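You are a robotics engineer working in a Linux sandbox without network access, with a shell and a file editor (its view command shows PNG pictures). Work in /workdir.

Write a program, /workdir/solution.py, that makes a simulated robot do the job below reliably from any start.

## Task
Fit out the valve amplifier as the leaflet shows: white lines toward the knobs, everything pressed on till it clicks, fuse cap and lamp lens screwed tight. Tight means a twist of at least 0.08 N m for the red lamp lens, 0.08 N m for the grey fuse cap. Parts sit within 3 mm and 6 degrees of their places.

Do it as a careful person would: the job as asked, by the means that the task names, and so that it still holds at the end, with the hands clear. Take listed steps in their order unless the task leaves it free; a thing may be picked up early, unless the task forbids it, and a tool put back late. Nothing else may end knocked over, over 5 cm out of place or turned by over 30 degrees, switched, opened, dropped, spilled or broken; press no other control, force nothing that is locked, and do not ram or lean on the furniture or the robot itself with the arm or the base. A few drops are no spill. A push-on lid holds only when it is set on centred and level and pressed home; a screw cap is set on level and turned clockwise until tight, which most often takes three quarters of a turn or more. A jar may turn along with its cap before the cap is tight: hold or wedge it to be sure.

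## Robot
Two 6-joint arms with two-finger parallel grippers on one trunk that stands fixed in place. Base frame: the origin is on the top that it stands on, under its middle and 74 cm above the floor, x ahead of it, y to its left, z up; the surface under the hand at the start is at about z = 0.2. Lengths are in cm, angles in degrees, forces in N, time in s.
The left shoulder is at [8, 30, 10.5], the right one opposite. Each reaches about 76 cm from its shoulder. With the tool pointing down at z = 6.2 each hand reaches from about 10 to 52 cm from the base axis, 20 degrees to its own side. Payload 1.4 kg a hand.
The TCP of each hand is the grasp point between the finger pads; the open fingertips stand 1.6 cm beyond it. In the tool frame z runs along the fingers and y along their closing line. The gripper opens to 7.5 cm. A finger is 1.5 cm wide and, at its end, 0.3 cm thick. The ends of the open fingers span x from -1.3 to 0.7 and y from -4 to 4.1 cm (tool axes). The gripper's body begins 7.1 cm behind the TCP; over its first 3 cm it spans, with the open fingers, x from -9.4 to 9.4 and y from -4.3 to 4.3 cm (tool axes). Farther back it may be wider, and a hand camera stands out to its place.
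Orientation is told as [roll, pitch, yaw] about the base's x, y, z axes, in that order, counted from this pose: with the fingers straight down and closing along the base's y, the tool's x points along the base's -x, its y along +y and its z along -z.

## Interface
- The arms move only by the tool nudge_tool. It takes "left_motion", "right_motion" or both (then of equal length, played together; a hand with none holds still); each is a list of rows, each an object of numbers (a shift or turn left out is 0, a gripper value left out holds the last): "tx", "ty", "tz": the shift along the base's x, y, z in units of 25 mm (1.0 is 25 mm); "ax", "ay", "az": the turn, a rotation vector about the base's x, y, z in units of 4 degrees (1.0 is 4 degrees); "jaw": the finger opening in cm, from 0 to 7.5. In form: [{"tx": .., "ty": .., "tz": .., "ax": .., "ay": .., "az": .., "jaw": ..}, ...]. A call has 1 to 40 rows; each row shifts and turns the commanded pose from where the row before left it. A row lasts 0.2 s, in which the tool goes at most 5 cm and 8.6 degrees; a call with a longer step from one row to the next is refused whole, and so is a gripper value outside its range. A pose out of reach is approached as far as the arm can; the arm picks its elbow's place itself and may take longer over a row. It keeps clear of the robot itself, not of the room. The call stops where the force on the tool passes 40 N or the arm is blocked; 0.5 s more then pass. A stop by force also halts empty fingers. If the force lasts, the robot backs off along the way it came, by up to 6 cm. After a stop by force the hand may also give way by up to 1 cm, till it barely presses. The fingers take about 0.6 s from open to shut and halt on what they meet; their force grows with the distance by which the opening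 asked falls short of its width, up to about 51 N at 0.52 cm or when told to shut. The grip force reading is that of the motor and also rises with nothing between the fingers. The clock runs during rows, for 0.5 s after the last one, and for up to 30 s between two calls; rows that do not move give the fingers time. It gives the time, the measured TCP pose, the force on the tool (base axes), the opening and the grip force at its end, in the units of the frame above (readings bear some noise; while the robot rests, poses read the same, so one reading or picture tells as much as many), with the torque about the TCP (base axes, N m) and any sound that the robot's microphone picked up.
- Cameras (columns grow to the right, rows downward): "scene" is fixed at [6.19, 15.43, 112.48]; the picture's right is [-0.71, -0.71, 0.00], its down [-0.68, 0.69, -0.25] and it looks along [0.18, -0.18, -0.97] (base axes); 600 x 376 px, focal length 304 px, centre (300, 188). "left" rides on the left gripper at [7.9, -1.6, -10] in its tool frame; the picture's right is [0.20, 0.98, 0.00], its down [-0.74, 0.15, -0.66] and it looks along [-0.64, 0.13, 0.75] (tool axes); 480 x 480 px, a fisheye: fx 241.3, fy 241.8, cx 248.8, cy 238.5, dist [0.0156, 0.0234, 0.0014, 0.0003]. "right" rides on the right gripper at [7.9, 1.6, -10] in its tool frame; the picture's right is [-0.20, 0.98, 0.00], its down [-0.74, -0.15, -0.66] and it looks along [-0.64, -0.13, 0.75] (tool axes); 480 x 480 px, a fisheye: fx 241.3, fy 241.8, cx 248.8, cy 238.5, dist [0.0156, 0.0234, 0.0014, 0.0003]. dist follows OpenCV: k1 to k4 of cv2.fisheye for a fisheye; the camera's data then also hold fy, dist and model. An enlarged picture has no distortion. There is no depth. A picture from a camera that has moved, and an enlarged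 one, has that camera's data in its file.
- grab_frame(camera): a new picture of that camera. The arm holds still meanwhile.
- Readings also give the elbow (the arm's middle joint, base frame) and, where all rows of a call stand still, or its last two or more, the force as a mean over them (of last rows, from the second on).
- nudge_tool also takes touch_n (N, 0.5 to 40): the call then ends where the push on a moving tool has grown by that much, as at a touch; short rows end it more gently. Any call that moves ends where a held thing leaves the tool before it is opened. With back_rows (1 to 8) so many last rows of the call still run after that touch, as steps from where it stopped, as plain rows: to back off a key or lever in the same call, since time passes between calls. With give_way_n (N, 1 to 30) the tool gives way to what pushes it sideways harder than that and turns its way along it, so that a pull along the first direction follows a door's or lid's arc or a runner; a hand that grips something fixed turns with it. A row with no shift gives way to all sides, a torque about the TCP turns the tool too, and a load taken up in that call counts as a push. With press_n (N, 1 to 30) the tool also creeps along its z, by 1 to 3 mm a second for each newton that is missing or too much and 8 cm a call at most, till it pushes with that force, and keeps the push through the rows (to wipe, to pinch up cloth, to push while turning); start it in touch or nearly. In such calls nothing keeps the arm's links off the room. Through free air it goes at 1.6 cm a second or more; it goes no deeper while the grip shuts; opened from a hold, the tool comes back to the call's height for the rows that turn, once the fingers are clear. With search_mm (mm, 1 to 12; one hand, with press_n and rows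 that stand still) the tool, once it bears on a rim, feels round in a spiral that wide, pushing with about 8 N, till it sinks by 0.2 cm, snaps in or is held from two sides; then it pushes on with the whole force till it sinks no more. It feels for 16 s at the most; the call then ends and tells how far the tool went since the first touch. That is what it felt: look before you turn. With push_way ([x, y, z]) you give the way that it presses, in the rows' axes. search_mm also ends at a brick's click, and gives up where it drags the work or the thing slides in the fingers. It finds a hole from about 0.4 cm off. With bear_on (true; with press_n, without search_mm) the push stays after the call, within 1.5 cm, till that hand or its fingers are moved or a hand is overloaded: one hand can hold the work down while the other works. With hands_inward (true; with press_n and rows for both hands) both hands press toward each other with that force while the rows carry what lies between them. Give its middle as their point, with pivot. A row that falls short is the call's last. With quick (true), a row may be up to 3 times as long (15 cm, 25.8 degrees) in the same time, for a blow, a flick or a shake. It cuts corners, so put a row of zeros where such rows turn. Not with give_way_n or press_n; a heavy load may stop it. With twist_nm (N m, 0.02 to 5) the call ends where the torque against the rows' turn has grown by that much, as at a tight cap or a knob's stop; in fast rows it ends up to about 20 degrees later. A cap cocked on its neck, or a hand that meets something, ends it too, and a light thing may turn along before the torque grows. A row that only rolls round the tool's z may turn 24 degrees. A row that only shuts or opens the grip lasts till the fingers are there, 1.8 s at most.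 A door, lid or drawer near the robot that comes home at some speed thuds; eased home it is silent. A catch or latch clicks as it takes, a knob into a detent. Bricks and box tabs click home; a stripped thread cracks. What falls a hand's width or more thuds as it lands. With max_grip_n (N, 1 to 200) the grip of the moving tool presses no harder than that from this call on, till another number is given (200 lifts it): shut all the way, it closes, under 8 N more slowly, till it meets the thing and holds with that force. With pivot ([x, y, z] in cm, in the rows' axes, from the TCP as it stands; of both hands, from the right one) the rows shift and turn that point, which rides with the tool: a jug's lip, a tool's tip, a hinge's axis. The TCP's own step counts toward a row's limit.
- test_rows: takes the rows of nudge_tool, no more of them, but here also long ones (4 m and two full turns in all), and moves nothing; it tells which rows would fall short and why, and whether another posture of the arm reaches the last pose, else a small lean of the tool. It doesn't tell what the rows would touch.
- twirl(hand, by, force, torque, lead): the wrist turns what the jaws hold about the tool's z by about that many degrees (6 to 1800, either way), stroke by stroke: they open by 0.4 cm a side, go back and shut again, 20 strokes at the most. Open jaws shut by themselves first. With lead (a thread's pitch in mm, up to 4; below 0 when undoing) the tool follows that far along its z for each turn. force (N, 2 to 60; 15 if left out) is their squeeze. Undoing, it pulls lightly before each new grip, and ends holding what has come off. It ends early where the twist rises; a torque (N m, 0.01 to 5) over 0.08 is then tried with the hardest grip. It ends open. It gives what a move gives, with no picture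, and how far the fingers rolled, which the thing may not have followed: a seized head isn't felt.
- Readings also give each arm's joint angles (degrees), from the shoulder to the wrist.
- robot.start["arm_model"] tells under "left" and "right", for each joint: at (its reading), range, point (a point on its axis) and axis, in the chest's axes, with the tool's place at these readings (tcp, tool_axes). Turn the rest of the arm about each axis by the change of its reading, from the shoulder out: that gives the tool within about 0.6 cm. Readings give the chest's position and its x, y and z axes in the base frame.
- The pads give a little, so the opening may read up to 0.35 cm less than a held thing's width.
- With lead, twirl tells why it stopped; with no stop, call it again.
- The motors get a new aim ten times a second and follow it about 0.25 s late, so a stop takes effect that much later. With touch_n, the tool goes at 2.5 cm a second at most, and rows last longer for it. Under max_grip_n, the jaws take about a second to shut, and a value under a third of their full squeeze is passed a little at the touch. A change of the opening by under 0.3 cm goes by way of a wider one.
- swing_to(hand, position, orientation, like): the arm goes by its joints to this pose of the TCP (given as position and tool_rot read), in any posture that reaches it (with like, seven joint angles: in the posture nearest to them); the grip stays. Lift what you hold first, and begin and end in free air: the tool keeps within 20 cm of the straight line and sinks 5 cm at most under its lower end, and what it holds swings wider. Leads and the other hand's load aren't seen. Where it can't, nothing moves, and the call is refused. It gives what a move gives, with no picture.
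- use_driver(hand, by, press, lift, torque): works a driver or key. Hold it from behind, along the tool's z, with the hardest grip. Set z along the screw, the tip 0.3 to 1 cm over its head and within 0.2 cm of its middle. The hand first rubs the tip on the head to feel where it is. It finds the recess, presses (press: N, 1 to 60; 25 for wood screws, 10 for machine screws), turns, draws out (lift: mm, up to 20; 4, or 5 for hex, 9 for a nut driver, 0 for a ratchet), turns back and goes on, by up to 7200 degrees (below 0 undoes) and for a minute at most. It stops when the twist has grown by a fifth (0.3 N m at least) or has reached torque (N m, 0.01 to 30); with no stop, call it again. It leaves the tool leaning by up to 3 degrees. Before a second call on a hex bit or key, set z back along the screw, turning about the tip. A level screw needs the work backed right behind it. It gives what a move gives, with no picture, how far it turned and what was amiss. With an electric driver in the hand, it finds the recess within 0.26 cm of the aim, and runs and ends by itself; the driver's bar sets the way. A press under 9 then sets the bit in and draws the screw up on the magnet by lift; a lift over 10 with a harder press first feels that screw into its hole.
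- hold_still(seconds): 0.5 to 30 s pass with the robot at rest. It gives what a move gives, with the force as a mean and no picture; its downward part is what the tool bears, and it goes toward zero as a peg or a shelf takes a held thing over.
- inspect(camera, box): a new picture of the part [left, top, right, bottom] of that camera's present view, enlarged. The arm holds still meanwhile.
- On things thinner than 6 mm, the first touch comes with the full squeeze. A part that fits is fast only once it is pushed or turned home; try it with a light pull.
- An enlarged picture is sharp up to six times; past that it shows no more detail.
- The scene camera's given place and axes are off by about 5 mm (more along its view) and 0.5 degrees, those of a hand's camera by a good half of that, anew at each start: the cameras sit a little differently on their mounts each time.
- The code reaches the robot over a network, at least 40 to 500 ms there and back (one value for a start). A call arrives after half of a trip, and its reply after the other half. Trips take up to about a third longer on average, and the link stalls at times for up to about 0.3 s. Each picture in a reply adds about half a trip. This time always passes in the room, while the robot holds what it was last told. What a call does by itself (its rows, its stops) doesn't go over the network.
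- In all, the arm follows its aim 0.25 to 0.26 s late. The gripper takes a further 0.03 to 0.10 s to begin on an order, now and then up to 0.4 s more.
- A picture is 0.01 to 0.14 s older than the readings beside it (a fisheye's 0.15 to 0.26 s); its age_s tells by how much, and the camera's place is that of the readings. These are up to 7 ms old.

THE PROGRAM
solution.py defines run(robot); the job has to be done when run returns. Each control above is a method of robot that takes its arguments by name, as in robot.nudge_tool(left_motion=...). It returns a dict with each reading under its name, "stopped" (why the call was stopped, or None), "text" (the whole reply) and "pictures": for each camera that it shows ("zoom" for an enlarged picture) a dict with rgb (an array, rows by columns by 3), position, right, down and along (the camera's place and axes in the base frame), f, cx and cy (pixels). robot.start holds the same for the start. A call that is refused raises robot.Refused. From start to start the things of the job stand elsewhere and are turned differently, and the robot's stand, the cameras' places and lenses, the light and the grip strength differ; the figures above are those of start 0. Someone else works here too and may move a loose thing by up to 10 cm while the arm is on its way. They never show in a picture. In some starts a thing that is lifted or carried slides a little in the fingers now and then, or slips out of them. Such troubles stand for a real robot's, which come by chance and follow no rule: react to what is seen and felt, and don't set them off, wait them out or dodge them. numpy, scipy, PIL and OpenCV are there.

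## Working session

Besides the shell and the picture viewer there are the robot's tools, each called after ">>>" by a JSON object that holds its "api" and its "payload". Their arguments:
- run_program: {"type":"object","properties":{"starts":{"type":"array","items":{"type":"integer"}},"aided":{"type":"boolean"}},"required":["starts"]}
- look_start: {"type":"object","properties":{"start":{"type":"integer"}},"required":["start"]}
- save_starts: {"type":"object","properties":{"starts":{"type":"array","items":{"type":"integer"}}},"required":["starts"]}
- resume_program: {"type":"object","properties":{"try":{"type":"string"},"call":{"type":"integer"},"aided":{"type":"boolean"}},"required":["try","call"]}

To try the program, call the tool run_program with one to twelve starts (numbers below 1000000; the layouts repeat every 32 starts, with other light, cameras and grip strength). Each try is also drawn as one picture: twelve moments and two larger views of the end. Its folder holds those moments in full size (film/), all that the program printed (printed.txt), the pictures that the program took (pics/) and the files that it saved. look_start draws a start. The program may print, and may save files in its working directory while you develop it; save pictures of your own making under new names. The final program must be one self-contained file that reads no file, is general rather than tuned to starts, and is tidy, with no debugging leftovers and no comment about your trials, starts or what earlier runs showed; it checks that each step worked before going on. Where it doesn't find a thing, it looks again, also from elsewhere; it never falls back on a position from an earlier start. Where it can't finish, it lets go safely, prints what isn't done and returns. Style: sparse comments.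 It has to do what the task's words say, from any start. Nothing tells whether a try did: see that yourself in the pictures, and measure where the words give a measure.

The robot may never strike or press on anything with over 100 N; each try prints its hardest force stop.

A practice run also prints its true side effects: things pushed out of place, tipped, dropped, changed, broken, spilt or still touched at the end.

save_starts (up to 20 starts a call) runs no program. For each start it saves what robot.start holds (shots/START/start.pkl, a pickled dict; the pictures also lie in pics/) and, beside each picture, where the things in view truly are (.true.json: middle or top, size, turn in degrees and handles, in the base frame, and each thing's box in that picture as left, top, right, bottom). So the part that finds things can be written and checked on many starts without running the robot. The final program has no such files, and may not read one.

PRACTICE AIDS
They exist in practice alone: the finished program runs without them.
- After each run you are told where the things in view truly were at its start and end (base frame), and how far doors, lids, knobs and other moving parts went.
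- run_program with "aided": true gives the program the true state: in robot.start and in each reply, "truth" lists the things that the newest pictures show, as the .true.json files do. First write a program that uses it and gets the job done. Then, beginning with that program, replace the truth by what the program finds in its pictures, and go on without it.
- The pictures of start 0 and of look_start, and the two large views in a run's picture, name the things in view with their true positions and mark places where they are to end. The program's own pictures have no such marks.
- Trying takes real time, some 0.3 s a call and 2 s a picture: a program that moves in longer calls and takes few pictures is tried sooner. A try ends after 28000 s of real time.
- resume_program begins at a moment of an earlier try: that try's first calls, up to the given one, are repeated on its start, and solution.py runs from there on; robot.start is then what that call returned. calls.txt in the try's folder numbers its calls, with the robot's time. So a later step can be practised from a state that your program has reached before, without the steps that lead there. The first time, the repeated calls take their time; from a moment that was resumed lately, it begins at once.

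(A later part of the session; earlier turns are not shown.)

```bash
cd /workdir; awk -F'[[ ]' '$2>=108 && $2<=192' runs/039_start161/log.txt | cut -c1-200 | head -44; echo ...; awk -F'[[ ]' '$2>=300 && $2<=500' runs/039_start161/log.txt | cut -c1-180 | head -60
```

```text
[110 172s p41]     verify 1 B[17.0 31.4 2.1]L89 proof 0.23 (60/22) sh [.03 .03 -.07]  ERR[.1 .1 .1] tilt84/84
[110 172s p41]   FOUND C[23.2 26.6 1.9]L360.00 C[10.8 35.0 2.6]L-820.34 r[-18.6 4.2 4.0]0.00 r[3.0 34.2 2.3]L-860.34 can[-1.4 -21.7 4.3]0.00 can[17.9 -39.4 4.4]0.00 B[3.2 22.9 6.4]0.00 B[17.0 31.5 2.1
[110 172s p41] STEP 0 C cpu21 real301
[110 172s p41]  study C[10.8 35.0 2.6]L-82
[116 185s p43]     study 2 [.11 .04 -.20][-.4 -.2 -.6] proof 0.26 (59/35) sh [.01 -.01 -.05] [-.13 .24 .48]  ERR[.2 -.0 -.3] tilt66/66
[116 185s p43]     line True 102.6 unseen 0 tilt66/66
[116 185s p43]  pick C[10.9 35.0 2.4]L-83 left turn0 tilt65 h7.8 jaw+2.4 cost 5.1
[119 193s p44]     pick 1 [-.05 .02 .07][1.0 .3 .7] proof 0.36 (71/29) sh [.02 .03 .28]  ERR[.2 -.0 -.3] tilt67/66
[123 199s p44]   grip 3.35 True
[124 201s p44]   seat rear socket 1[8 3]0 turn0 tilt65 h7.9
[127 207s p44]   TEXT nudge_tool stopped in row 9 (left hand): the held thing left the tool; the commanded pose is now the measured one ['stopped in row 9 (left hand): the held thing left the tool; th
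[127 207s p44]  SNAG a part has slipped from the left hand @ persist:2378 <lambda>:2614 fit:2389 insert:2204 offer:2158 reach:1608 go:1445 travel:843 follow:804
[141 234s p49]   survey 200 5
[145 240s p50]     verify 1 C[-1.5 12.2 10.7] proof -0.45 (26/0) sh [.03 .21 .24]  ERR[-24.5 -14.0 9.0] tilt3/90 yaw-36
[145 240s p50]   FOUND C?
[145 240s p50]  study C[23.2 26.6 1.9]L36
[149 248s p52]     study 2 [-.13 -.04 -.34][.2 -.2 .4] proof 0.22 (54/39) sh [-.01 -.00 -.06] [.01 .05 .31]  ERR[.1 .0 -.2] tilt90/90
[149 248s p52]     line False 38.0 unseen 249 tilt90/90
[149 248s p52]  pick C[23.1 26.6 1.5]L36 left turn-140 tilt120 h5.9 jaw+0.7 cost 26.4 RELAY
[152 254s p53]     pick 1 [-.02 .03 .01][-.0 .1 -.5] proof -0.18 (35/4) sh [.51 .22 .14]  ERR[.1 .0 -.2] tilt90/90
[152 254s p53]  SNAG the blue capacitor is not where it was @ persist:2378 <lambda>:2614 fit:2387 fetch:2291 pick:2029
[165 285s p57]   survey 200 4
[168 290s p58]     verify 1 C[12.3 44.3 4.5] proof -0.58 (17/0) sh [-.11 -.10 -.17]  ERR[-.9 -4.0 2.6] tilt1/91 yaw90
[168 290s p58]   FOUND C[23.1 26.6 1.9]L360.00 C?
[168 290s p58]  study C[23.1 26.6 1.9]L36
[172 297s p60]     study 2 [-.03 -.06 -.31][.5 -.6 -.1] proof 0.19 (50/39) sh [-.00 -.01 -.04] [.06 .11 .16]  ERR[.1 -.0 -.1] tilt89/90
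[172 297s p60]     line False 54.0 unseen 247 tilt89/90
[172 297s p60]  pick C[23.1 26.6 1.6]L36 left turn-160 tilt110 h5.9 jaw+0.7 cost 31.2 RELAY
[175 303s p61]     pick 1 [.00 .01 -.05][.4 -.5 -.0] proof 0.19 (55/26) sh [.26 .31 .12]  ERR[.1 -.0 -.1] tilt89/90
[181 314s p61]   grip 3.41 True
[187 328s p62]     measure 1 [-.00 .02 .27][.8 1.3 .1] 0.67 sh [-.01 .03 .11]  ERR[.0 -.1 .0] tilt93/92
[187 328s p62]     line False 11.0 unseen 225 tilt93/92
[191 336s p62]  put down C[-25.1 24.5 1.9]L-30
[191 336s p62]  study C[-25.1 24.5 1.9]L-30
...
[321 534s p95]   survey 1388 19
[325 548s p96]     verify 1 C[-23.8 -42.8 1.9]L-87 proof -0.25 (23/2) sh [-.06 .06 -.08]  ERR[-31.8 -45.7 -9.0] tilt67/0
[328 550s p97]     verify 1 C[-23.3 -46.0 1.9]L-87 proof -0.22 (25/2) sh [-.10 -.08 -.01]  ERR[-31.3 -48.1 -9.1] tilt86/0
[331 554s p98]     verify 1 C[13.1 48.2 1.9]L-89 proof 0.35 (74/19) sh [-.02 .07 .17]  ERR[.0 .2 .0] tilt91/91
[331 554s p98]   FOUND C[13.0 48.3 1.9]L-890.00
[331 554s p98]  study C[13.0 48.3 1.9]L-89
[336 561s p100]     study 2 [.10 -.11 -.36][.1 .0 -.3] proof 0.18 (53/29) sh [-.01 -.00 -.05] [.21 -.05 .11]  ERR[.1 .1 -.3] tilt91/91
[336 561s p100]     line True 104.6 unseen 0 tilt91/91
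[336 561s p100]  pick C[13.1 48.2 1.6]L-90 left turn-9 tilt82 h7.8 jaw+4.0 cost 31.7 RELAY
[339 567s p101]     pick 1 [-.02 .00 -.04][-.6 -.0 .2] proof 0.38 (72/32) sh [.01 .24 .41]  ERR[.1 .1 -.3] tilt91/91
[343 578s p101]   grip 4.33 False
[344 580s p101]  SNAG the blue capacitor is not where it was @ persist:2378 <lambda>:2614 fit:2387 fetch:2291 pick:2043
[360 615s p107]   survey 200 6
[364 621s p108]     verify 1 C[15.2 48.7 1.9]L-106 proof 0.25 (67/14) sh [.11 -.04 .13]  ERR[1.1 -.2 .0] tilt93/90
[364 621s p108]   FOUND C[16.0 48.5 1.9]L-1050.00 ERR[1.1 -.2 .0] tilt93/90
[364 621s p108]  study C[16.0 48.5 1.9]L-105
[368 626s p110]     study 1 [-.14 .29 .20][2.4 -.7 1.0] proof 0.26 (64/21) sh [-.04 .16 .02]  ERR[1.1 .1 .0] tilt95/90
[368 626s p110]     line False -41.0 unseen 278 tilt95/90
[368 626s p110]  SNAG the blue capacitor is not where it was @ persist:2378 <lambda>:2614 fit:2387 fetch:2290
[382 654s p116]   survey 200 6
[385 660s p117]     verify 1 C[15.2 48.7 1.9]L-107 proof 0.17 (53/27) sh [.04 .14 .00]  ERR[.4 .2 -.0] tilt93/90
[385 660s p117]   FOUND C[15.3 48.9 1.9]L-1070.00
[385 660s p117]  study C[15.3 48.9 1.9]L-107
[390 669s p119]     study 1 [.08 -.03 -.03][-.8 .2 .9] proof -0.03 (23/13) sh [.08 -.03 .07]  ERR[.5 .2 .0] tilt92/90
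[390 669s p119]     line False -56.0 unseen 264 tilt92/90
[390 669s p119]  SNAG the blue capacitor is not where it was @ persist:2378 <lambda>:2614 fit:2387 fetch:2290
[404 694s p125]   survey 200 6
[407 701s p126]     verify 1 C[-5.4 42.4 4.5] proof -0.67 (16/0) sh [.04 -.06 .24]  ERR[-20.2 -6.4 2.7] tilt4/90 yaw107
[410 704s p127]     verify 1 C[15.2 48.7 2.0]L-107 proof 0.20 (58/20) sh [.03 .05 .09]  ERR[.3 .1 .1] tilt91/90
[410 704s p127]   FOUND C[15.2 48.8 2.0]L-1060.00
[410 704s p127]  study C[15.2 48.8 2.0]L-106
[415 713s p129]     study 1 [-.29 .27 -.06][-.3 .1 .6] proof 0.14 (25/14) sh [-.14 .14 -.09]  ERR[.1 .3 .1] tilt91/90
[415 713s p129]     line False 0.0 unseen 360 tilt91/90
[415 713s p129] FAILED 1 neither hand can get at the blue capacitor
[415 713s p129] STEP 2 r cpu74 real961
[415 713s p129]  study r[-18.6 4.2 4.0]
[419 725s p131]     study 2 [.00 -.03 .05][-.2 .3 .0] proof 0.25 (55/49) sh [.01 .01 .02] [-.13 -.12 .00]  ERR[.0 .0 .1] tilt0/0 yaw31
[419 725s p131]     line False -32.0 unseen 221 yaw-1
[422 730s p132]     study 3 [-.01 .00 .03][.0 .0 -.0] proof 0.27 (56/56) sh [.01 .01 .02] [-.13 -.12 -.03] [-.01 .01 -.07]  ERR[.0 .0 .2] tilt0/0 yaw-1
[422 730s p132]     line False -41.0 unseen 139 yaw-42
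[425 737s p133]     study 4 [-.01 .01 .01][.1 -.1 -.0] proof 0.28 (57/57) sh [.01 .00 .02] [-.12 -.11 -.03] [-.01 .00 -.08] [-.12 .03 -.18]  ERR[.0 .0 .2] tilt0/0 yaw-42
[425 737s p133]     line True 43.3 unseen 0 yaw1
[425 737s p133]  pick r[-18.6 4.2 4.1] right turn10 tilt20 h5.0 jaw+2.4 cost 2.3
[429 747s p134]     pick 1 [-.01 -.03 -.00][-.4 .1 .0] proof 0.30 (61/43) sh [-.18 -.10 -.11]  ERR[.0 .0 .2] tilt1/0 yaw1
[435 756s p134]   grip 2.77 True
[436 758s p134]   seat socket 1[1 13]0 turn11 tilt20 h5.2
[445 774s p136]     reg [.09 -.11 -.00] 0.55 way [-.6 -.0 .8]
[445 774s p136]     reg [-.08 -.02 .06] 0.57 way [.0 .8 .5]
[445 774s p136]     measure 2 [-.17 .13 -.01][.8 .2 -.0] 0.52 sh [-.04 -.01 .00] [.04 .01 -.00]  ERR[-.1 -.0 .1] tilt1/1 yaw2
[445 774s p136]     measure 2 [-.13 .16 .87][1.2 .3 -.0] 0.48 sh [-.01 .01 -.02] [.01 -.01 .02]  ERR[-.0 -.0 .1] tilt1/1 yaw2
[445 774s p136]     measure 2 [-.38 .22 -.46][1.7 4.2 -.1] 0.28 sh [.00 -.00 -.01] [-.00 .00 .01]  ERR[-.0 .0 -2.0] tilt5/1 yaw2
[445 774s p136]     measure 2 [-.14 .14 -.05][1.2 .2 -.0] 0.53 sh [-.01 .01 -.02] [.01 -.01 .02]  ERR[-.0 -.0 .1] tilt1/1 yaw2
[445 774s p136]     measure 2 [-.15 .14 -.98][1.2 .2 -.0] 0.53 sh [-.01 .00 -.02] [.01 -.00 .02]  ERR[-.0 -.0 .1] tilt1/1 yaw2
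[445 774s p136]     line True -1.7 unseen 0 yaw-0
[448 781s p136]   TEXT nudge_tool None ['heard: snap']
[449 782s p136]   press True dip:0.37 2:0.09
[454 786s p138]     check 2 [.00 .00 .02][-.0 .2 .0] 0.46 sh [.05 .12 .14] [-.02 .01 .04]  ERR[.0 .0 .0] tilt0/0 yaw1
[454 786s p138]   IN r True
[454 786s p138]   SEATED r [-.0 .0 .0] yaw -1.0 tilt 0 fitted True
[454 786s p138] STEP 3 r cpu80 real1053
```

```bash
cd /workdir; cat src/plan.py
```

```text
TURNS = np.arange(-180, 180, 10.0)
TILTS = np.array([-70, -60, -50, -40, -25, -10, 0, 10, 15, 20, 30, 40, 45, 50, 55, 60, 65, 70.0])
OPENINGS = ((2.4, 0.0), (1.3, 1.0), (0.7, 2.5))  # how much wider than a part the fingers open, and what that costs
FRONT_PLACES = lattice((-23, 4, 0), (2, 32), 2.0)[::2, ::2].reshape(-1, 3)
ALL_PLACES = lattice((-1, -2, MAT / 2), (24, 38), 4.0).reshape(-1, 3)
SUMS = (np.arange(36)[:, None] + np.arange(36) + 18) % 36  # where the sum of two turns stands among the turns
REGRASP = 6.0


def turned(T, turns):
    """A pose turned about its own z axis by each of the angles."""
    return T @ np.array([pose(R) for R in spin(2, turns)])


def grasps(kind):
    """The grasps by which a part may be set in, by turn, tilt and height, and what each costs."""
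    turn, tilt, grip = np.meshgrid(TURNS, TILTS, np.arange(len(kind.grips)), indexing="ij")
    return grasp_poses(turn, tilt, np.array(kind.grips)[grip]), np.abs(tilt - 20) / 30 + 2 * (tilt < -15) + 0.3 * grip


def in_gap(place):
    return abs(place[0] - GAP) < 2.5 and abs(place[1]) < 20.5


def rake_trail(start, end, lean):
    """Poses of a can that is set down, slid over the table and lifted; at first it leans ahead by so many degrees."""
    way, count = unit(end - start), math.ceil(np.linalg.norm(end - start) / 2)
    steps = ([(start + high * UP, lean + tip) for high, tip in (((7.2, 8), (4.8, 8)) if in_gap(start) else ((2.8, 0), (0.7, 0)))]
             + [(start + share * (end - start), lean * (1 - share)) for share in np.linspace(0, 1, count + 1)]
             + [(end - 0.5 * way + high * UP, 0) for high in (0, 2.8)])
    return np.array([pose(rot(tip * np.cross(UP, way)), foot + (0.65 + 0.033 * tip) * UP) for foot, tip in steps])


class Planner(Station):
    """Chooses arms, grasps and viewpoints."""

    def obstacles(self, arm, part):
        other = self.other(arm)
        return self.things(part) + other.solids(5.5, other.parked)[:1] + other.solids(q=other.parked)[1:]

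    def effort(self, arm, T, ways, solids, jaw):
        """What it costs to work at each of the tool poses T and to pass through those of the ways; inf if it can't be done."""
        q, margin = arm.joints_for(np.array([T] + ways))
        laden = len(arm.load) > 0
        margin = np.minimum(margin[0], margin.min(0) + 2)
        room = np.where(margin > 4 - 1.5 * laden, 2.0, -1.0)
        for each in q:
            ok = room > 0
            room[ok] = np.minimum(room[ok], self.room(arm, each[ok], solids, 2.0, jaw=jaw, load=NO_LOAD) + 0.15 * laden)
        ok, cost = room > 0, np.full(room.shape, np.inf)
        if ok.any():
            q = q[:, ok]
            body = np.min([arm.leeway(each, jaw=jaw, load=NO_LOAD) for each in q], 0, initial=5)
            cost[ok] = (np.maximum(20 - margin[ok], 0) / 12 + 2.5 * np.maximum(1.1 - room[ok], 0) ** 3 + 0.4 * (5 - body) ** 2
                        + np.abs(q[0]) @ (0, 0, 0, 0, 1 / 60, 1 / 250) + np.maximum(np.abs(q[0, :, 0]) - 85, 0) / 8)
        return cost

    def pick_costs(self, arm, part, T, jaw, skew=False):
        ok = (T[..., 2, 2] < -0.3) & (np.abs(T[..., 2, 1]) < 0.45)
        cost, T = np.full(ok.shape, np.inf), T[ok]
        ways = [backed(T, part.kind.standoff), raised(T, 3.0)]
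        solids = self.obstacles(arm, None if skew else part)
        cost[ok] = self.effort(arm, T, ways, solids, jaw) + 5 * np.abs(T[:, 2, 1]) + 3 * part.failures(T) ** 1.5
        return cost

    def place_costs(self, arm, part, berth, T):
        ways = [raised(T, berth.entry + 1.5), backed(T, part.kind.standoff - 0.5)]
        return self.effort(arm, T, ways, self.obstacles(arm, part), 2 * part.kind.radius + 1.2) + 1.5 * part.failures(T) ** 2

    def aim_for(self, part, berth):
        self.weigh(part, lambda arm, G: self.place_costs(arm, part, berth, berth.T @ G))
        part.seats = {berth: np.where((TURNS != 0) & bool(part.kind.line), np.inf, 0), **part.seats}

    def weigh(self, part, final_costs):
        """Works out what it costs to finish with a part: from each turn in a free hole of the rack, and from each grasp."""
        kind, (G, awkward), part.seats = part.kind, grasps(part.kind), {}
        direct = {arm: final_costs(arm, G) + awkward for arm in self.arms}
        part.grasps = {arm: cost if kind.line else cost[SUMS].min(0) for arm, cost in direct.items()}
        for hole in self.rack if kind.line else []:
            if clearance(apply(hole.T, kind.balls[None, :, :3]), kind.balls[:, 3], self.loose(part))[0] > 1:
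                there = {arm: self.place_costs(arm, part, hole, hole.T @ G)[SUMS] for arm in self.arms}
                onward = np.min([(there[arm] + direct[arm]).min((1, 2, 3)) for arm in self.arms], 0)
                again = sum(np.abs(wrap(TURNS - turn)) < 35 for each, turn in part.racked if each is hole)
                part.seats[hole] = onward = np.minimum(onward, 2 * REGRASP) + REGRASP * (1 + again)
                for arm in self.arms:
                    part.grasps[arm] = np.minimum(part.grasps[arm], (there[arm].T + onward).T.min(0) + awkward)

    def plan_grasp(self, part):
        """The cheapest way to take a part for setting it in: (cost, arm, tool pose in the part's frame, jaw)."""
        G, best = grasps(part.kind)[0], (np.inf, None, None, None)
        lines = np.r_[0, np.flatnonzero(part.unseen[::10])]
        for gap, extra in OPENINGS:
            for arm in self.arms if best[0] > 2 + extra else []:
                jaw = 2 * part.kind.radius + gap
                total = self.pick_costs(arm, part, part.T @ G, jaw) + extra + np.mean([np.roll(part.grasps[arm], k, 0) for k in lines], 0)
                if total.min() < best[0]:
                    best = total.min(), arm, G.reshape(-1, 4, 4)[total.argmin()], jaw
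        return best

    def rests(self, part, places):
        """Poses in which a part may be put down on the way, and the cost of taking it on from each."""
        kind, things = part.kind, self.things(part)
        ways = [] if kind.line else [(np.eye(3), kind.length / 2)]
        if kind.line or part.T is None or not part.upright:
            ways += [(R, kind.radius - 0.03 * kind.slant) for R in spin(2, TURNS[::3]) @ spin(1, -90 + kind.slant)]
        P = np.array([pose(R, place + high * UP - R[:, 2] * kind.length / 2) for place in places for R, high in ways])
        P = P[clearance(np.array([apply(T, kind.balls[:, :3]) for T in P]), kind.balls[:, 3], things) > 2.5]
        onward = np.full(len(P), np.inf)
        for arm in self.arms:
            pick = self.pick_costs(arm, part, P[:, None, None] @ grasps(kind)[0][::6, :, 0], 2 * kind.radius + 2.4)
            onward = np.minimum(onward, (pick.min(1) + part.grasps[arm][..., 0].mean(0)).min(1))
        return P, np.minimum(onward, 35) + 6 * (P[:, 2, 2] < 0.9) * (not kind.line)

    def plan_rest(self, arm, part, G, rests):
        """The cheapest tool pose for putting down a part that is held by the grasp G, and its cost."""
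        turns = TURNS[::18 if part.kind.line else 1] - math.degrees(math.atan2(-G[0, 1], G[1, 1]))
        T = rests[0][:, None] @ turned(np.eye(4), turns) @ G
        cost = self.pick_costs(arm, part, T, 2 * part.kind.radius + 1.6) + rests[1][:, None]
        return (cost.min(), T.reshape(-1, 4, 4)[cost.argmin()]) if cost.size else (np.inf, None)

    def plan_relay(self, part, rests, shallow, skew):
        """Like plan_grasp, for bringing a part to one of the rests first.

        The fingers stop so many cm short; they come so many degrees askew of a lying part and swing it round as they shut."""
        kind, best, step = part.kind, (np.inf, None, None, None), 5.0 if shallow else 10.0
        heights = kind.grips + (kind.length - 0.6,) if part.upright else np.linspace(0.22, 0.88, 7) * kind.length
        turn, tilt, height = np.meshgrid(np.arange(-180, 180, step), np.arange(-140, 141, step), heights, indexing="ij")
        G, askew = (backed(grasp_poses(turn, tilt, height, angle * part.T[2, :3]), shallow) for angle in (0, skew))
        jaws = [(7.5, 4.0)] if skew else [(2 * kind.radius + gap, extra) for gap, extra in OPENINGS]
        for arm in self.arms:
            pick = np.array([self.pick_costs(arm, part, part.T @ askew, jaw, skew) + extra for jaw, extra in jaws])
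            pick += np.abs(height - kind.grips[0]) / 2.5 + 2 * (np.abs(height / kind.length - 0.54) > 0.3) + 4 * shallow
            for count, flat in enumerate(np.argsort(pick.min((0, 1)), axis=None)[:60]):
                j, k = np.unravel_index(flat, pick.shape[2:])
                wide, i = np.unravel_index(pick[..., j, k].argmin(), pick.shape[:2])
                cost = 1.5 * pick[wide, i, j, k] + 4
                if cost + count / 2 < best[0]:
                    cost += self.plan_rest(arm, part, G[i, j, k], rests)[0]
                    if cost < best[0]:
                        best = cost, arm, askew[i, j, k], jaws[wide][0]
        return best

    def plan(self, part):
        """What plan_grasp or plan_relay gives, whichever is cheaper; and for the latter, the rests."""
        best = self.plan_grasp(part), None
        makeshifts = [(25, 0, 0), (32, 0.3, 0), (40, 0.6, 0)] + [(45, 0, skew) for skew in (20, -20, 40, -40) if not part.upright]
        for places, ways in ((FRONT_PLACES, [(15 if part.kind.line else 8, 0, 0)]), (ALL_PLACES, makeshifts)):
            rests = None
            for dear, *way in ways:
                if best[0][0] > dear and not part.berth:
                    rests = rests or self.rests(part, places)
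                    best = min(best, (self.plan_relay(part, rests, *way), rests), key=lambda each: each[0][0])
        return best

    def trail_costs(self, can, trail, arm, G):
        T = [each @ G for each in trail]
        return self.effort(arm, T[2], T, self.obstacles(arm, can), 2 * CAN.radius)

    def trails(self, part):
        """Trails on which a can takes a small part into the open: from behind it in the gap, else set over it."""
        place = part.middle * (1, 1, 0)
        if in_gap(place):
            return [rake_trail(np.array([GAP, place[1] - (4.1 + lean / 40) * way, 0]), np.array([GAP, 21.5 * way, 0]), lean)
                    for way in (-1, 1) for lean in (6, 15, 24)]
        P, onward = self.rests(part, place + np.concatenate([far * spin(2, TURNS[::3])[:, :, 0] for far in (6, 9)]))
        trails = [rake_trail(place, T[:3, 3] * (1, 1, 0), 0) for T in P[np.argsort(onward)[:(onward < 7).sum()]]]
        return [trail for trail in trails if clearance(trail[:, None, :3, 3] + UP, np.ones(1), self.things(part)).min() > 1.2][:3]

    def plan_rake(self, trails):
        """The can with which one of the trails can be followed, if any."""
        cans = [part for part in self.parts if part.kind is CAN and part.T is not None and not part.fitted and trails]
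        for can in cans:
            self.weigh(can, lambda arm, G: np.min([self.trail_costs(can, trail, arm, G) for trail in trails], 0))
        costs = [self.plan(can)[0][0] for can in cans]
        return cans[np.argmin(costs)] if min(costs, default=np.inf) < 38 else None

    def plan_strokes(self, part, berth):
        """The arm and the tool poses, in clockwise order, of the longest stroke that turns a cap."""
        turn, tilt = np.meshgrid(np.arange(180, -180, -5.0), (0, 10, 15, 20, 25, 30, 40))
        T, best = berth.T @ grasp_poses(turn, tilt, np.array(part.kind.grips[0])), (6, None, None)
        for arm in self.arms:
            cost = self.effort(arm, raised(T, -0.25), [raised(T, 2.0)], self.obstacles(arm, part), 2 * part.kind.radius + 1.6)
            for row, poses in zip(cost, T):
                for limit in (1.5, 2.2, 3.0, 4.0):
                    edges = np.flatnonzero(np.diff(np.r_[0, row < limit, 0]))
                    for a, b in edges.reshape(-1, 2):
                        a, b = max(a, (a + b) // 2 - 15), min(b, (a + b) // 2 + 16)
                        worth = (b - a) * 4 / (1 + limit)
                        if worth > best[0]:
                            best = worth, arm, poses[a:b]
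        if best[1] is None:
            raise Snag("no room to turn the " + part.kind.name)
        return best[1:]

    def viewpoint(self, arms, points, dislike, screens):
        """The arm and posture from which to see the points; dislike rates the directions from them to the camera."""
        place, best = points.mean(0), (np.inf, None, None)
        for arm in arms:
            x, y, _ = place - arm.shoulder
            q = self.rng.uniform((-65, -40, 35, -80, -80, -110), (65, 80, 165, 82, 80, 110), (60000, 6))
            q[:, 0] += np.clip(math.degrees(math.atan2(y, x)), -70, 70)
            q[0] = arm.q
            T = arm.pose_at(q)
            eye = T[:, :3] @ arm.mount[:, 3]
            sight, far = (unit(place - eye)[:, None] @ T[:, :3, :3])[:, 0], np.linalg.norm(place - eye, axis=1)
            ok = (sight @ arm.mount[:3, 2] > 0.73) & (sight[:, 0] > -0.33) & (far > 19) & (far < 56) & (eye[:, 2] > place[2] + 5)
            q, eye = q[ok], eye[ok]
            cost = dislike(unit(eye - place)) + far[ok] / 22 + apart(q, arm.q) / 100
            for solid in screens + self.other(arm).solids(5.5, load=False):
                for point in points:
                    cost[solid.hides(eye, point)] += 2.5
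            order = np.argsort(cost)[:500]
            solids = self.things() + self.other(arm).solids() + [box((-45, -70, 0), (40, 70, 10))] + self.unknown
            order = order[self.room(arm, q[order], solids) > 3]
            order = order[self.room(arm, q[order], self.other(arm).solids()) > 5.5]
            if len(order) and cost[order[0]] < best[0]:
                best = cost[order[0]], arm, q[order[0]]
        return best[1:]
```

```bash
cd /workdir; grep -E "STEP|SNAG|END" runs/039_start195/log.txt | cut -c1-150;  awk -F'[[ ]' '$2>=815 && $2<=900' runs/039_start195/log.txt | cut -c1-180 | head -40
```

```text
[171 272s p68] STEP 0 C cpu29 real453
[209 339s p75] STEP 1 C cpu34 real529
[347 598s p93] STEP 2 r cpu44 real864
[381 662s p101] STEP 3 r cpu49 real938
[425 724s p110] STEP 4 can cpu53 real1019
[455 776s p115] STEP 5 can cpu55 real1081
[523 888s p124] STEP 6 B cpu57 real1208
[581 982s p136] STEP 7 B cpu66 real1303
[719 1228s p158] STEP 8 T cpu76 real1606
[818 1406s p174] STEP 9 f cpu87 real1862
[832 1429s p177]  SNAG the fuse is not where it was @ persist:2378 <lambda>:2614 fit:2387 fetch:2291 pick:2043
[896 1536s p205]  SNAG the fuse is not where it was @ persist:2378 <lambda>:2614 fit:2387 fetch:2290
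[923 1597s p214]  SNAG the fuse is not where it was @ persist:2378 <lambda>:2614 fit:2387 fetch:2291 pick:2029
[1051 1833s p267]  SNAG the fuse is not where it was @ persist:2378 <lambda>:2614 fit:2387 fetch:2291 pick:2043
[1100 1910s p278] STEP 10 lens cpu131 real2450
[1217 2087s p289]  SNAG the red lamp lens does not go on @ persist:2378 <lambda>:2614 fit:2389 insert:2214
[1367 2364s p296] STEP 11 cap cpu137 real3001
[1371 2369s p298]  SNAG the grey fuse cap is not where it was @ persist:2378 <lambda>:2614 fit:2387 fetch:2291 pick:2029
[1471 2578s p307] STEP 12 K cpu139 real3234
[1499 2620s p312] STEP 13 k cpu140 real3273
[1555 2707s p321] STEP 14 k cpu142 real3375
[1594 2768s p326] END [] cpu143 real3448
[818 1406s p174]     check 2 [.00 .00 .04][.2 .0 -.0] 0.43 sh [.21 .08 .32] [-.11 .21 .06]  ERR[.0 -.0 .0] tilt0/0 yaw1
[818 1406s p174]   IN T True
[818 1406s p174]   SEATED T [-.0 -.0 .0] yaw -1.0 tilt 0 fitted True
[818 1406s p174] STEP 9 f cpu87 real1862
[818 1406s p174]  study f[-9.7 23.1 1.8]
[822 1411s p176]     study 1 [.06 -.09 .00][-.8 -.1 .0] proof 0.16 (67/22) sh [.03 -.04 .00]  ERR[-.1 .0 .0] tilt2/0
[822 1411s p176]  pick f[-9.7 23.0 1.8] right turn-110 tilt20 h2.9 jaw+2.4 cost 3.0
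[827 1422s p177]     pick 1 [-.00 .00 .00][.1 .2 -.0] proof 0.08 (59/21) sh [.43 .12 .33]  ERR[-.0 .0 .0] tilt2/0
[831 1428s p177]   grip 0.0 False
[832 1429s p177]  SNAG the fuse is not where it was @ persist:2378 <lambda>:2614 fit:2387 fetch:2291 pick:2043
[845 1453s p182]   survey 200 5
[848 1457s p183]     verify 1 f[-9.8 23.0 1.8] proof -0.40 (39/1) sh [.07 -.15 .01]  ERR[-.0 -.3 .0] tilt2/0
[848 1457s p183]   FOUND f?
[886 1518s p201]   survey 1377 18
[889 1526s p202]     verify 1 f[15.6 21.7 .5]L84 proof 0.04 (56/14) sh [.04 -.03 .06]  ERR[25.3 -1.3 -1.2] tilt101/0
[892 1532s p203]     verify 2 f[15.6 21.7 .5]L84 proof 0.03 (46/12) sh [-.03 .01 .04] [.12 -.03 -.05]  ERR[25.4 -1.3 -1.3] tilt90/0
[892 1532s p203]   FOUND f[15.8 21.7 .5]L890.00 ERR[25.4 -1.3 -1.3] tilt90/0
[892 1532s p203]  study f[15.8 21.7 .5]L89
[896 1536s p205]     study 1 [-.02 -.14 -.01][.5 -.0 .1] proof 0.09 (59/19) sh [-.01 -.08 .00]  ERR[25.4 -1.4 -1.3] tilt90/0
[896 1536s p205]  SNAG the fuse is not where it was @ persist:2378 <lambda>:2614 fit:2387 fetch:2290
```

```bash
cd /workdir; awk -F'[[ ]' '$2>=915 && $2<=1380' runs/039_start195/log.txt | grep -v -E "survey|line |verify" | cut -c1-170 | head -90
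```

```text
[915 1581s p211]   FOUND f[-9.6 23.0 1.8]0.00
[915 1581s p211]  study f[-9.6 23.0 1.8]
[919 1584s p213]     study 1 [.06 .06 -.01][-.6 -.1 -.0] proof 0.19 (71/19) sh [.03 .04 -.06]  ERR[.0 .1 -.0] tilt1/0
[919 1584s p213]  pick f[-9.6 23.1 1.8] right turn-80 tilt20 h2.9 jaw+2.4 cost 3.2
[923 1597s p214]     pick 1 [.01 -.00 .00][.0 -.1 .0] proof -0.40 (39/1) sh [.62 -.37 .26]  ERR[.0 .1 -.0] tilt1/0
[923 1597s p214]  SNAG the fuse is not where it was @ persist:2378 <lambda>:2614 fit:2387 fetch:2291 pick:2029
[941 1638s p220]   FOUND f?
[988 1710s p242]   FOUND f?
[1038 1799s p264]   FOUND f[15.7 -23.8 .5]L890.00 ERR[25.3 -46.8 -1.3] tilt90/0
[1038 1799s p264]  study f[15.7 -23.8 .5]L89
[1043 1808s p266]     study 2 [-.04 -.10 -.03][-1.1 .0 -.1] proof -0.09 (47/16) sh [-.01 .00 -.01] [.25 -.07 .03]  ERR[25.3 -46.9 -1.4] tilt91/0
[1043 1808s p266]  pick f[15.7 -23.9 .4]L89 right turn85 tilt-90 h1.4 jaw+2.4 cost 57.5 RELAY
[1047 1826s p267]     pick 1 [.01 -.00 -.00][.0 .0 .1] proof -1.24 (0/0) sh [.58 -.01 -.02]  ERR[25.3 -46.9 -1.4] tilt91/0
[1050 1831s p267]   grip 0.01 False
[1051 1833s p267]  SNAG the fuse is not where it was @ persist:2378 <lambda>:2614 fit:2387 fetch:2291 pick:2043
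[1067 1862s p272]   FOUND f[-9.3 23.0 1.8]0.00
[1067 1862s p272]  study f[-9.3 23.0 1.8]
[1071 1866s p274]     study 1 [.27 .15 .02][.8 .1 .0] proof 0.24 (74/22) sh [.15 .07 .16]  ERR[.6 .2 .0] tilt2/0
[1071 1866s p274]  pick f[-9.0 23.2 1.8] right turn-140 tilt20 h2.9 jaw+2.4 cost 3.3
[1074 1871s p275]     pick 1 [.01 -.01 .00][-.4 -.3 -.0] proof 0.06 (56/23) sh [-.03 .25 .15]  ERR[.6 .2 .0] tilt2/0
[1078 1877s p275]   grip 0.49 True
[1079 1879s p275]   seat the fuse holder[-7 -12]140 turn-140 tilt20 h2.9
[1087 1892s p277]     reg [.10 .37 .24] 0.70 way [-.6 .1 .8]
[1087 1892s p277]     reg [-.02 .04 .02] 0.69 way [.1 .9 .5]
[1087 1892s p277]     measure 2 [-.23 -.28 -.09][1.3 1.1 -.0] 0.51 sh [-.00 .00 -.01] [.00 -.00 .01]  ERR[-.0 .1 .0] tilt2/2
[1087 1892s p277]     measure 2 [-.24 -.26 -.24][1.8 1.1 -.1] 0.45 sh [-.01 .01 -.01] [.01 -.01 .01]  ERR[-.0 .1 -.5] tilt2/2
[1087 1892s p277]     measure 2 [-.22 -.26 .05][1.6 .7 -.1] 0.44 sh [-.00 .00 -.00] [-.00 -.00 .00]  ERR[-.0 .1 -.5] tilt2/2
[1087 1892s p277]     measure 2 [-.23 -.28 -.09][1.5 1.2 -.0] 0.52 sh [-.00 .00 -.01] [.00 -.00 .01]  ERR[-.0 .1 .0] tilt2/2
[1087 1892s p277]     measure 2 [-.21 -.29 .11][1.6 .1 -.1] 0.48 sh [-.01 .01 -.01] [.01 -.01 .01]  ERR[-.0 .0 .6] tilt2/2
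[1097 1908s p277]   press True dip:1.60 2:1.16 3:0.79 4:0.35 4:-0.05
[1100 1910s p278]   IN f True
[1100 1910s p278]   SEATED f [-.1 .0 .0] yaw  tilt 0 fitted True
[1100 1910s p278] STEP 10 lens cpu131 real2450
[1100 1910s p278]  study lens[-20.2 -15.4 1.0]
[1101 1910s p279]     study 1 [-.01 .06 -.01][-.8 .5 -.0] proof 0.11 (60/27) sh [-.00 .00 -.00]  ERR[.0 .0 .0] tilt1/0
[1101 1910s p279]  pick lens[-20.2 -15.4 1.0] right turn140 tilt-10 h1.4 jaw+1.3 cost 11.3
[1107 1922s p280]     pick 1 [.01 .00 .00][-.1 -.3 .0] proof 0.01 (53/19) sh [.40 .46 .31]  ERR[.0 .0 .0] tilt1/0
[1112 1928s p280]   TEXT nudge_tool None ["right hand out of reach, approached as far as the arm can: row 1 (row 1: the arm would meet the robot's body; short by 1.1 cm a
[1114 1931s p280]   grip 2.15 True
[1115 1933s p280]   seat the lamp[-7 -6]130 turn140 tilt-9 h1.3
[1121 1943s p282]     reg [-.01 -.23 .09] 0.76 way [.1 .4 .9]
[1121 1943s p282]     reg [-.05 -.20 -.13] 0.58 way [-.6 .6 .6]
[1121 1943s p282]     measure 2 [.03 .19 -.24][3.1 -1.7 -.1] 0.46 sh [.00 -.01 .01] [-.00 .01 -.01]  ERR[.4 .5 .1] tilt3/0
[1121 1943s p282]     measure 2 [-.41 -.42 -.54][-7.8 7.5 .2] 0.37 sh [.01 .01 -.00] [-.01 -.01 .00]  ERR[.1 .0 -.2] tilt13/0
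[1121 1943s p282]     measure 2 [-.33 -.42 -.17][.7 -1.0 .0] 0.46 sh [.01 -.00 .00] [-.01 .00 -.00]  ERR[.0 -.1 -.1] tilt1/0
[1121 1943s p282]     measure 2 [-.24 -.50 -.09][1.3 -.6 .0] 0.43 sh [.01 .00 -.00] [-.01 -.00 .00]  ERR[.1 -.2 -.2] tilt2/0
[1121 1943s p282]     measure 2 [.03 .19 -.23][3.1 -1.9 -.1] 0.45 sh [.00 -.01 .01] [-.00 .01 -.01]  ERR[.4 .5 .1] tilt3/0
[1121 1943s p282]     measure 2 [.02 .19 -.47][3.0 -2.0 -.1] 0.45 sh [.00 -.01 .01] [-.00 .01 -.01]  ERR[.4 .5 .1] tilt2/0
[1136 1965s p282]   press False dip:0.85 dip:0.72 2:0.69 3:0.67 4:0.68 4:0.68
[1137 1967s p282]   seat the lamp[-7 -6]0 turn140 tilt-6 h1.6
[1146 1989s p284]     reg [-.05 .14 .06] 0.22 way [.2 -.3 .9]
[1146 1989s p284]     reg [.00 .00 .00] 0.00 way [.3 .9 .4]
[1146 1989s p284]     measure 2 [-.20 .17 .04][1.1 .5 -.0] 0.74 sh [.05 -.06 .19] [-.13 .12 -.17]  ERR[.5 .4 .0] tilt1/2
[1149 1995s p285]     reg [.05 -.13 -.17] 0.66 way [-.6 .6 .6]
[1149 1995s p285]     measure 3 [-.07 .04 -.08][.1 -.0 .0] 0.67 sh [.12 -.10 .27] [-.11 -.04 -.10] [-.00 .00 -.00]  ERR[.4 .4 -.1] tilt1/2
[1160 2012s p285]   press False dip:0.63 dip:0.59 2:0.52 3:0.51 4:0.48 4:0.50
[1161 2014s p285]   seat the lamp[-7 -6]-30 turn140 tilt-7 h1.6
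[1168 2021s p287]     reg [-.02 .12 .03] 0.31 way [.0 -.4 .9]
[1168 2021s p287]     reg [.05 -.13 -.14] 0.61 way [-.3 .8 .5]
[1168 2021s p287]     measure 2 [.07 -.07 .15][-.2 .6 -.0] 0.54 sh [-.03 -.05 .08] [.00 .00 -.00]  ERR[.5 .4 .1] tilt2/2
[1193 2054s p287]   press False dip:0.75 dip:0.77 2:0.69 3:0.66 4:0.66 4:0.66
[1194 2056s p287]   seat the lamp[-7 -6]0 turn140 tilt-7 h1.5
[1201 2063s p289]     reg [-.09 .19 .10] 0.35 way [.2 -.3 .9]
[1201 2063s p289]     reg [.14 -.24 -.14] 0.65 way [-.6 .6 .5]
[1201 2063s p289]     measure 2 [-.45 -.35 .10][1.6 -.1 .0] 0.50 sh [.48 .28 .08] [-.01 -.00 -.00]  ERR[-.0 .2 .1] tilt1/1
[1201 2063s p289]     measure 2 [-.49 -.34 .34][1.6 -.1 .0] 0.51 sh [.52 .27 .07] [-.01 -.00 -.00]  ERR[-.1 .2 .2] tilt1/1
[1201 2063s p289]     measure 2 [-.52 -.31 .54][1.8 -.2 .0] 0.52 sh [.55 .25 .06] [-.01 -.00 .00]  ERR[-.1 .2 .2] tilt1/1
[1201 2063s p289]     measure 2 [-.51 -.33 .09][2.7 .5 -.0] 0.53 sh [.55 .23 .17] [-.01 -.00 -.00]  ERR[-.1 .2 .1] tilt2/1
[1201 2063s p289]     measure 2 [-.05 -.07 -.25][.9 -.2 -.0] 0.59 sh [.06 .02 .13] [-.00 -.00 -.00]  ERR[.4 .5 .0] tilt1/1
[1216 2085s p289]   press False dip:1.17 dip:0.74 2:0.68 3:0.66 4:0.66 4:0.65
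[1217 2087s p289]  SNAG the red lamp lens does not go on @ persist:2378 <lambda>:2614 fit:2389 insert:2214
[1220 2094s p289]   seat the lamp[-7 -6]-30 turn140 tilt-8 h1.5
[1228 2105s p291]     reg [.05 .31 .12] 0.00 way [.0 -.4 .9]
[1228 2105s p291]     reg [.08 -.29 -.13] 0.67 way [-.3 .8 .5]
[1228 2105s p291]     measure 2 [-.45 -.04 .19][1.1 .2 -.0] 0.58 sh [.50 .02 -.02] [-.01 -.00 .00]  ERR[-.1 .5 .3] tilt1/1
[1241 2124s p291]   press False dip:0.92 dip:0.92 2:0.83 3:0.84 4:0.84 4:0.81
[1242 2126s p291]   seat the lamp[-7 -6]130 turn140 tilt-9 h1.3
[1248 2137s p293]     reg [-.02 -.01 .00] 0.22 way [.1 .4 .9]
[1248 2137s p293]     reg [.05 -.15 -.10] 0.55 way [-.6 .5 .6]
[1248 2137s p293]     measure 2 [-.66 -.18 -.48][2.3 .4 -.4] 0.38 sh [.09 .18 .17] [-.00 -.00 -.00]  ERR[.4 -.0 -.2] tilt3/2
[1248 2137s p293]     measure 2 [-.95 -.29 -.47][.5 3.0 -.5] 0.50 sh [.21 .08 -.16] [-.00 -.00 .00]  ERR[.1 -.1 -.2] tilt4/2
[1248 2137s p293]     measure 2 [-.96 -.27 -.21][.0 2.5 -.4] 0.48 sh [.23 .06 -.18] [-.00 -.00 .00]  ERR[.1 -.1 -.1] tilt4/2
[1248 2137s p293]     measure 2 [-.93 -.29 -.06][.2 2.8 -.5] 0.48 sh [.20 .09 -.15] [-.00 -.00 .00]  ERR[.1 -.1 -.2] tilt4/2
[1248 2137s p293]     measure 2 [-.98 -.25 -.42][.1 2.3 -.4] 0.48 sh [.24 .05 -.19] [-.00 -.00 .00]  ERR[.1 -.0 -.1] tilt4/2
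[1248 2137s p293]     measure 2 [-1.01 -.22 -.62][-.1 1.9 -.4] 0.48 sh [.27 .01 -.24] [-.00 -.00 .00]  ERR[.1 -.0 -.1] tilt3/2
[1248 2137s p293]   seat the lamp[-7 -6]130 turn140 tilt-8 h1.8
[1254 2142s p295]     reg [.25 -.14 .02] 0.41 way [.1 .4 .9]
[1254 2142s p295]     reg [.18 -.25 -.16] 0.68 way [-.8 .4 .4]
[1254 2142s p295]     measure 2 [-.12 .10 .18][-.0 -.3 -.2] 0.43 sh [-.00 .00 -.00] [-.00 -.00 .00]  ERR[-.1 .0 -.0] tilt0/4
[1254 2142s p295]     measure 2 [-.14 .06 .02][-8.6 6.6 -.1] 0.33 sh [-.00 .01 -.01] [.00 -.01 .01]  ERR[.0 .2 -.2] tilt11/4
```

```bash
cd /workdir; cat tools/ms.py | cut -c1-220; cat tools/dsv.py | cut -c1-220; cat src/parts.py | sed -n 1,94p
```

```text
from sv import *
import os
os.makedirs('/tmp/ms',exist_ok=True);idx={}
for f in sorted(glob.glob('runs/*/views.pkl')):
    run=f[:-10];yc=ycof(run)
    if int(run[5:8])<30: continue
    for n,tag,views,a,truth in records(run,('measure',)):
        k=KN[a[0]];T0,(T,share,sh)=a[1],a[2]
        name='%s_%d'%(run[5:].replace('start',''),n)
        if name not in idx:
            if not os.path.exists('/tmp/ms/%s.pkl'%name) and (share<.42 or np.linalg.norm(tdist(k,T0,truth,yc)[2])>.7): pickle.dump((k.name,T0,views,truth,yc),open('/tmp/ms/%s.pkl'%name,'wb'))
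        if name not in idx or idx[name][1]<share: idx[name]=(SN[k],share,tdist(k,T0,truth,yc),tdist(k,T,truth,yc),len(views))
pickle.dump(idx,open('/tmp/ms/index','wb'))
for s in SN.values():
    R=sorted((r[1],n) for n,r in idx.items() if r[0]==s)
    print(s,len(R),'med %.2f'%R[len(R)//2][0],*['%s:%.2f/%d'%(n,x,idx[n][4]) for x,n in R[:12 if s=='B' else 4]])
for n,r in idx.items():
    if abs(r[2][2])>.8 or abs(r[3][2])>.35: print(n,r[0],'%.2f'%r[1],r[2].round(1),r[3].round(1),r[4])
from sv import *
from PIL import Image,ImageDraw
IDX=pickle.load(open('/tmp/ds/index','rb'))
def case(name):
    tag,k,T0,views,truth,yc=pickle.load(open('/tmp/ds/%s.pkl'%name,'rb'));return tag,KN[k],T0,uncast(name,[unpack(v) for v in views]),truth,yc
def redo(tag,k,T0,views):
    return prove(k,T0,views,at_rest(k,T0,0.05,0.05,0.5),1.5) if tag=='pick' else scrutinise(k,T0,views)
def draw(k,T,v,sh,txt,size=200,half=None):
    half=half or .6*k.length+1.8;p=v.patch(mid(k,T)+sh,half,size/2/half);im=np.clip(p.rgb,0,255).astype(np.uint8).copy()
    P,_,w=(a[0] for a in k.shape.outline(T[None,:3,3]+sh,T[None,:3,2],v.eye,.35))
    for uv,ok in zip(p.project(P[w>0]),v.sees(P[w>0])): cv2.circle(im,tuple(int(round(x)) for x in uv),0,(255,255,0) if ok else (255,0,255),-1)
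    I=Image.fromarray(im);ImageDraw.Draw(I).text((1,1),txt,fill=(0,255,255));return np.array(I)
if __name__=='__main__':
    ims=[]
    for r in IDX:
        if r[5]<1.5 and r[4]<-.035 or r[5]>1.5 and r[4]>-.035:
            tag,k,T0,V,truth,yc=case(r[0]);proof,T,sh=redo(tag,k,T0,V)
            ims.append(draw(k,T,V[-1],sh[-1],'%s %s%d %s\n%.2f L%.2f e%.1f>%.1f'%(r[0],r[1][0],len(V),r[2],proof,likeness(k,T,V,sh),r[5],r[6]),176))
    mont(ims,'/tmp/a.png',8);print(len(ims))


# Colours as log(red / green), log(blue / green) and log brightness, then the spread of each.
BLUE = (-0.34, 0.43, 4.35, 0.13, 0.13, 0.4)
RED = (0.9, -0.18, 4.1, 0.2, 0.1, 0.4)
SCARLET = (1.15, -0.17, 4.35, 0.38, 0.1, 0.5)
BROWN = (0.345, -0.32, 4.05, 0.065, 0.12, 0.36)
BLACK = (0.02, -0.11, 3.68, 0.12, 0.13, 0.3)
GREY = (-0.035, -0.07, 4.2, 0.04, 0.055, 0.3)
SLATE = (-0.03, -0.03, 4.72, 0.018, 0.018, 0.35)
MIRROR = (-0.037, -0.055, 4.45, 0.035, 0.04, 0.3)
SILVER = (-0.03, -0.05, 5.0, 0.02, 0.025, 0.42)
NICKEL = (0.03, -0.13, 4.9, 0.08, 0.1, 0.4)
BRASS = (0.09, -0.49, 4.72, 0.025, 0.06, 0.5)
CREAM = (0.0, -0.23, 4.6, 0.04, 0.05, 0.32)


class Kind:
    """A sort of part. Its frame has z along its axis, from its foot, and x toward its white line.

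    body: stretches (s, s, radius); grips: heights at which to hold it; line: (s, s, radius) of the white line;
    skin: rings (colour, s, radius, axial share of the normal, radius of what lies beside it);
    sketch: the edges that show from afar; slant: of its axis when it lies; doubt: how easily other things pass for it."""

    slant = doubt = 0.0

    def __init__(self, name, body, grips, shape, skin, line=None, sketch=None):
        self.name, self.body, self.grips, self.shape, self.line = name, body, grips, shape, line
        self.length, self.radius = body[-1][1], max(r for _, _, r in body)
        self.standoff = min(self.length - grips[0], 3.2) + 2.6
        self.least_share = 0.42 if self.length > 4 else 0.55
        self.balls = np.array([(0, 0, s, r) for a, b, r in body for s in
                               np.linspace(min(a + 0.8 * r, (a + b) / 2), max(b - 0.8 * r, (a + b) / 2), math.ceil((b - a) / r))])
        spots = []
        for colour, s, r, lean, beside in skin:
            for angle in (45, 135, 225, 315) if lean else (-35, -12, 12, 35):
                way, out = spin(2, angle)[:, 0], spin(2, angle if lean else math.copysign(90, angle))[:, 0]
                spots.append((s * UP + r * way, lean * UP + math.sqrt(1 - lean ** 2) * way, s * UP + beside * out, colour[:3], colour[3:]))
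        colours = [ring[0] for ring in skin]
        patches = np.float32([[colour == each for each in dict.fromkeys(colours)] for colour in colours]).repeat(4, 0)
        self.skin, self.patches, self.sketch = np.float32(spots).swapaxes(0, 1), patches / patches.sum(0), sketch or shape


def valve(name, colour, bulb, grips, glass, dome):
    top = bulb[-1][1]
    crown = [v for a in np.radians([0, 12, 25, 40, 55, 70]) for v in (top - 1.15 * (1 - math.sin(a)), dome * math.cos(a))]
    rings, flanks = [(1.4, 1.5, 1.5), (3.4, 1.5, 1), (top - 1.15, dome, 0.3)], [(1.5, 1.5, 1.5, 3.3, 1.5), (1, *crown)]
    opaque = [(1.4, 3.4, 1.5), (top - 1.15, top - 0.6, dome - 0.11), (4.3, top - 2, 1.15)]
    shape = Shape(rings + [(4.3, 1.2, 0.5), (top - 2, 1.2, 0.3)], flanks + [glass], opaque)
    sketch = Shape(rings, flanks + [(0.7, 4.4, 1.05, top - 2, 1.05)], opaque)
    skin = [(colour, 1.9, 1.5, 0, 2.1), (colour, 2.9, 1.5, 0, 2.1), (GREY, 4.9, 1.15, 0, 1.9), (GREY, top - 2.6, 1.15, 0, 1.9),
            (MIRROR, top - 0.8, dome - 0.1, 0, 2.1), (MIRROR, top - 0.3, 0.95, 0.85, 2.1)]
    return Kind(name, [(0, 1.4, 1.0), (1.4, 3.4, 1.5)] + bulb, grips, shape, skin, (1.65, 3.15, 1.53), sketch)


def button(name, radius, height, grip, side, top):
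    shape = Shape([(0, radius - 0.01, 1), (height, radius - 0.09, 1)], [(1, 0, radius, height - 0.1, radius)],
                  [(0, height - 0.1, radius - 0.01)])
    skin = [(top, height, r, 1, radius + 0.4) for r in (0.2, radius - 0.4)] + [(side, height / 2, radius, 0, radius + 0.5)]
    return Kind(name, [(0, height, radius)], (grip,), shape, skin)


CAPACITOR = Kind("blue capacitor", [(0, 1.4, 1.0), (1.4, 2.6, 1.5), (2.6, 8.9, 1.75)], (6.4, 5.0, 7.8),
                 Shape([(1.4, 1.5, 1), (2.6, 1.72, 1), (8.88, 1.66, 0.6), (8.92, 1.35, 1)],
                       [(1, 1.5, 1.5, 2.5, 1.5), (1, 2.8, 1.75, 8.7, 1.75)], [(1.4, 2.6, 1.5), (2.6, 8.8, 1.74), (8, 8.9, 1.65)]),
                 [(BLUE, 3.3, 1.75, 0, 2.3), (BLUE, 8.2, 1.75, 0, 2.3), (BLUE, 8.9, 1.55, 1, 2.3), (BLACK, 1.9, 1.5, 0, 2.1),
                  (SILVER, 8.9, 0.8, 1, 1.55)], (3.2, 8.3, 1.78))
SMALL = valve("small red valve", RED, [(3.4, 7.8, 1.4)], (5.0, 5.9), (0.5, 3.6, 1.43, 6.6, 1.43), 1.42)
TALL = valve("tall black valve", BLACK, [(3.4, 10.0, 1.65)], (6.8, 5.4, 8.1), (0.5, 4.2, 1.65, 8.6, 1.65), 1.62)
BIG = valve("big brown valve", BROWN, [(3.4, 5.5, 1.8), (5.5, 8.9, 2.2), (8.9, 11.6, 1.6)], (7.7,),
            (0.4, 3.6, 1.45, 5, 1.78, 7.2, 2.2, 8, 2.2, 8.6, 2.05, 9.8, 1.5), 1.5)
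CAN = Kind("screening can", [(0, 8.5, 1.9)], (6.4, 7.2, 7.8),
           Shape([(0, 1.92, 1), (8.5, 1.7, 1), (8.5, 0.78, 1)], [(1, 0, 1.92, 1, 1.92, 1.2, 1.88, 8.1, 1.88)],
                 [(0, 8.2, 1.88), (8, 8.5, 1.7)]),
           [(SILVER, 8.5, 1.25, 1, 2.3), (SILVER, 8.5, 1.25, 1, 0.2), (MIRROR, 7.0, 1.9, 0, 2.5)])
FUSE = Kind("fuse", [(0, 3.2, 0.3)], (2.9,),
            Shape([(3.2, 0.27, 1), (2.6, 0.31, 0.5), (0.6, 0.31, 0.5), (0, 0.27, 1)], [(1, 0, 0.305, 3.2, 0.305)], [(0, 3.2, 0.3)]),
            [(NICKEL, 1.0, 0.3, 0, 0.8), (NICKEL, 2.3, 0.3, 0, 0.8), (NICKEL, 2.9, 0.3, 0, 0.8), (SILVER, 3.2, 0.05, 1, 0.7)])
CAP = button("grey fuse cap", 1.1, 2.3, 1.6, GREY, SLATE)
LENS = button("red lamp lens", 1.13, 1.9, 1.4, RED, SCARLET)
BIG_KNOB = button("big cream knob", 1.58, 2.0, 1.35, CREAM, BRASS)
KNOB = button("small black knob", 1.09, 2.0, 1.35, BLACK, BRASS)
BIG.slant, CAP.doubt, LENS.doubt = 6.0, 0.1, 0.1
PAD = np.array([-0.2, 0.0, 1.0])  # the point of the tool that is laid on a part's axis


def grasp_poses(turn, tilt, height, skew=(0, 0, 0)):
    """Tool poses in a part's frame. At turn 0 the camera is on the white line's side; tilt lowers the camera."""
    turn, tilt, height = np.broadcast_arrays(turn, tilt, height)
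    G = np.zeros(turn.shape + (4, 4))
    G[..., :3, :3] = rot(skew) @ spin(2, turn + 180) @ spin(1, -tilt) @ TOOL_DOWN
    G[..., :3, 3] = height[..., None] * UP - G[..., :3, :3] @ PAD
    G[..., 3, 3] = 1
    return G
```

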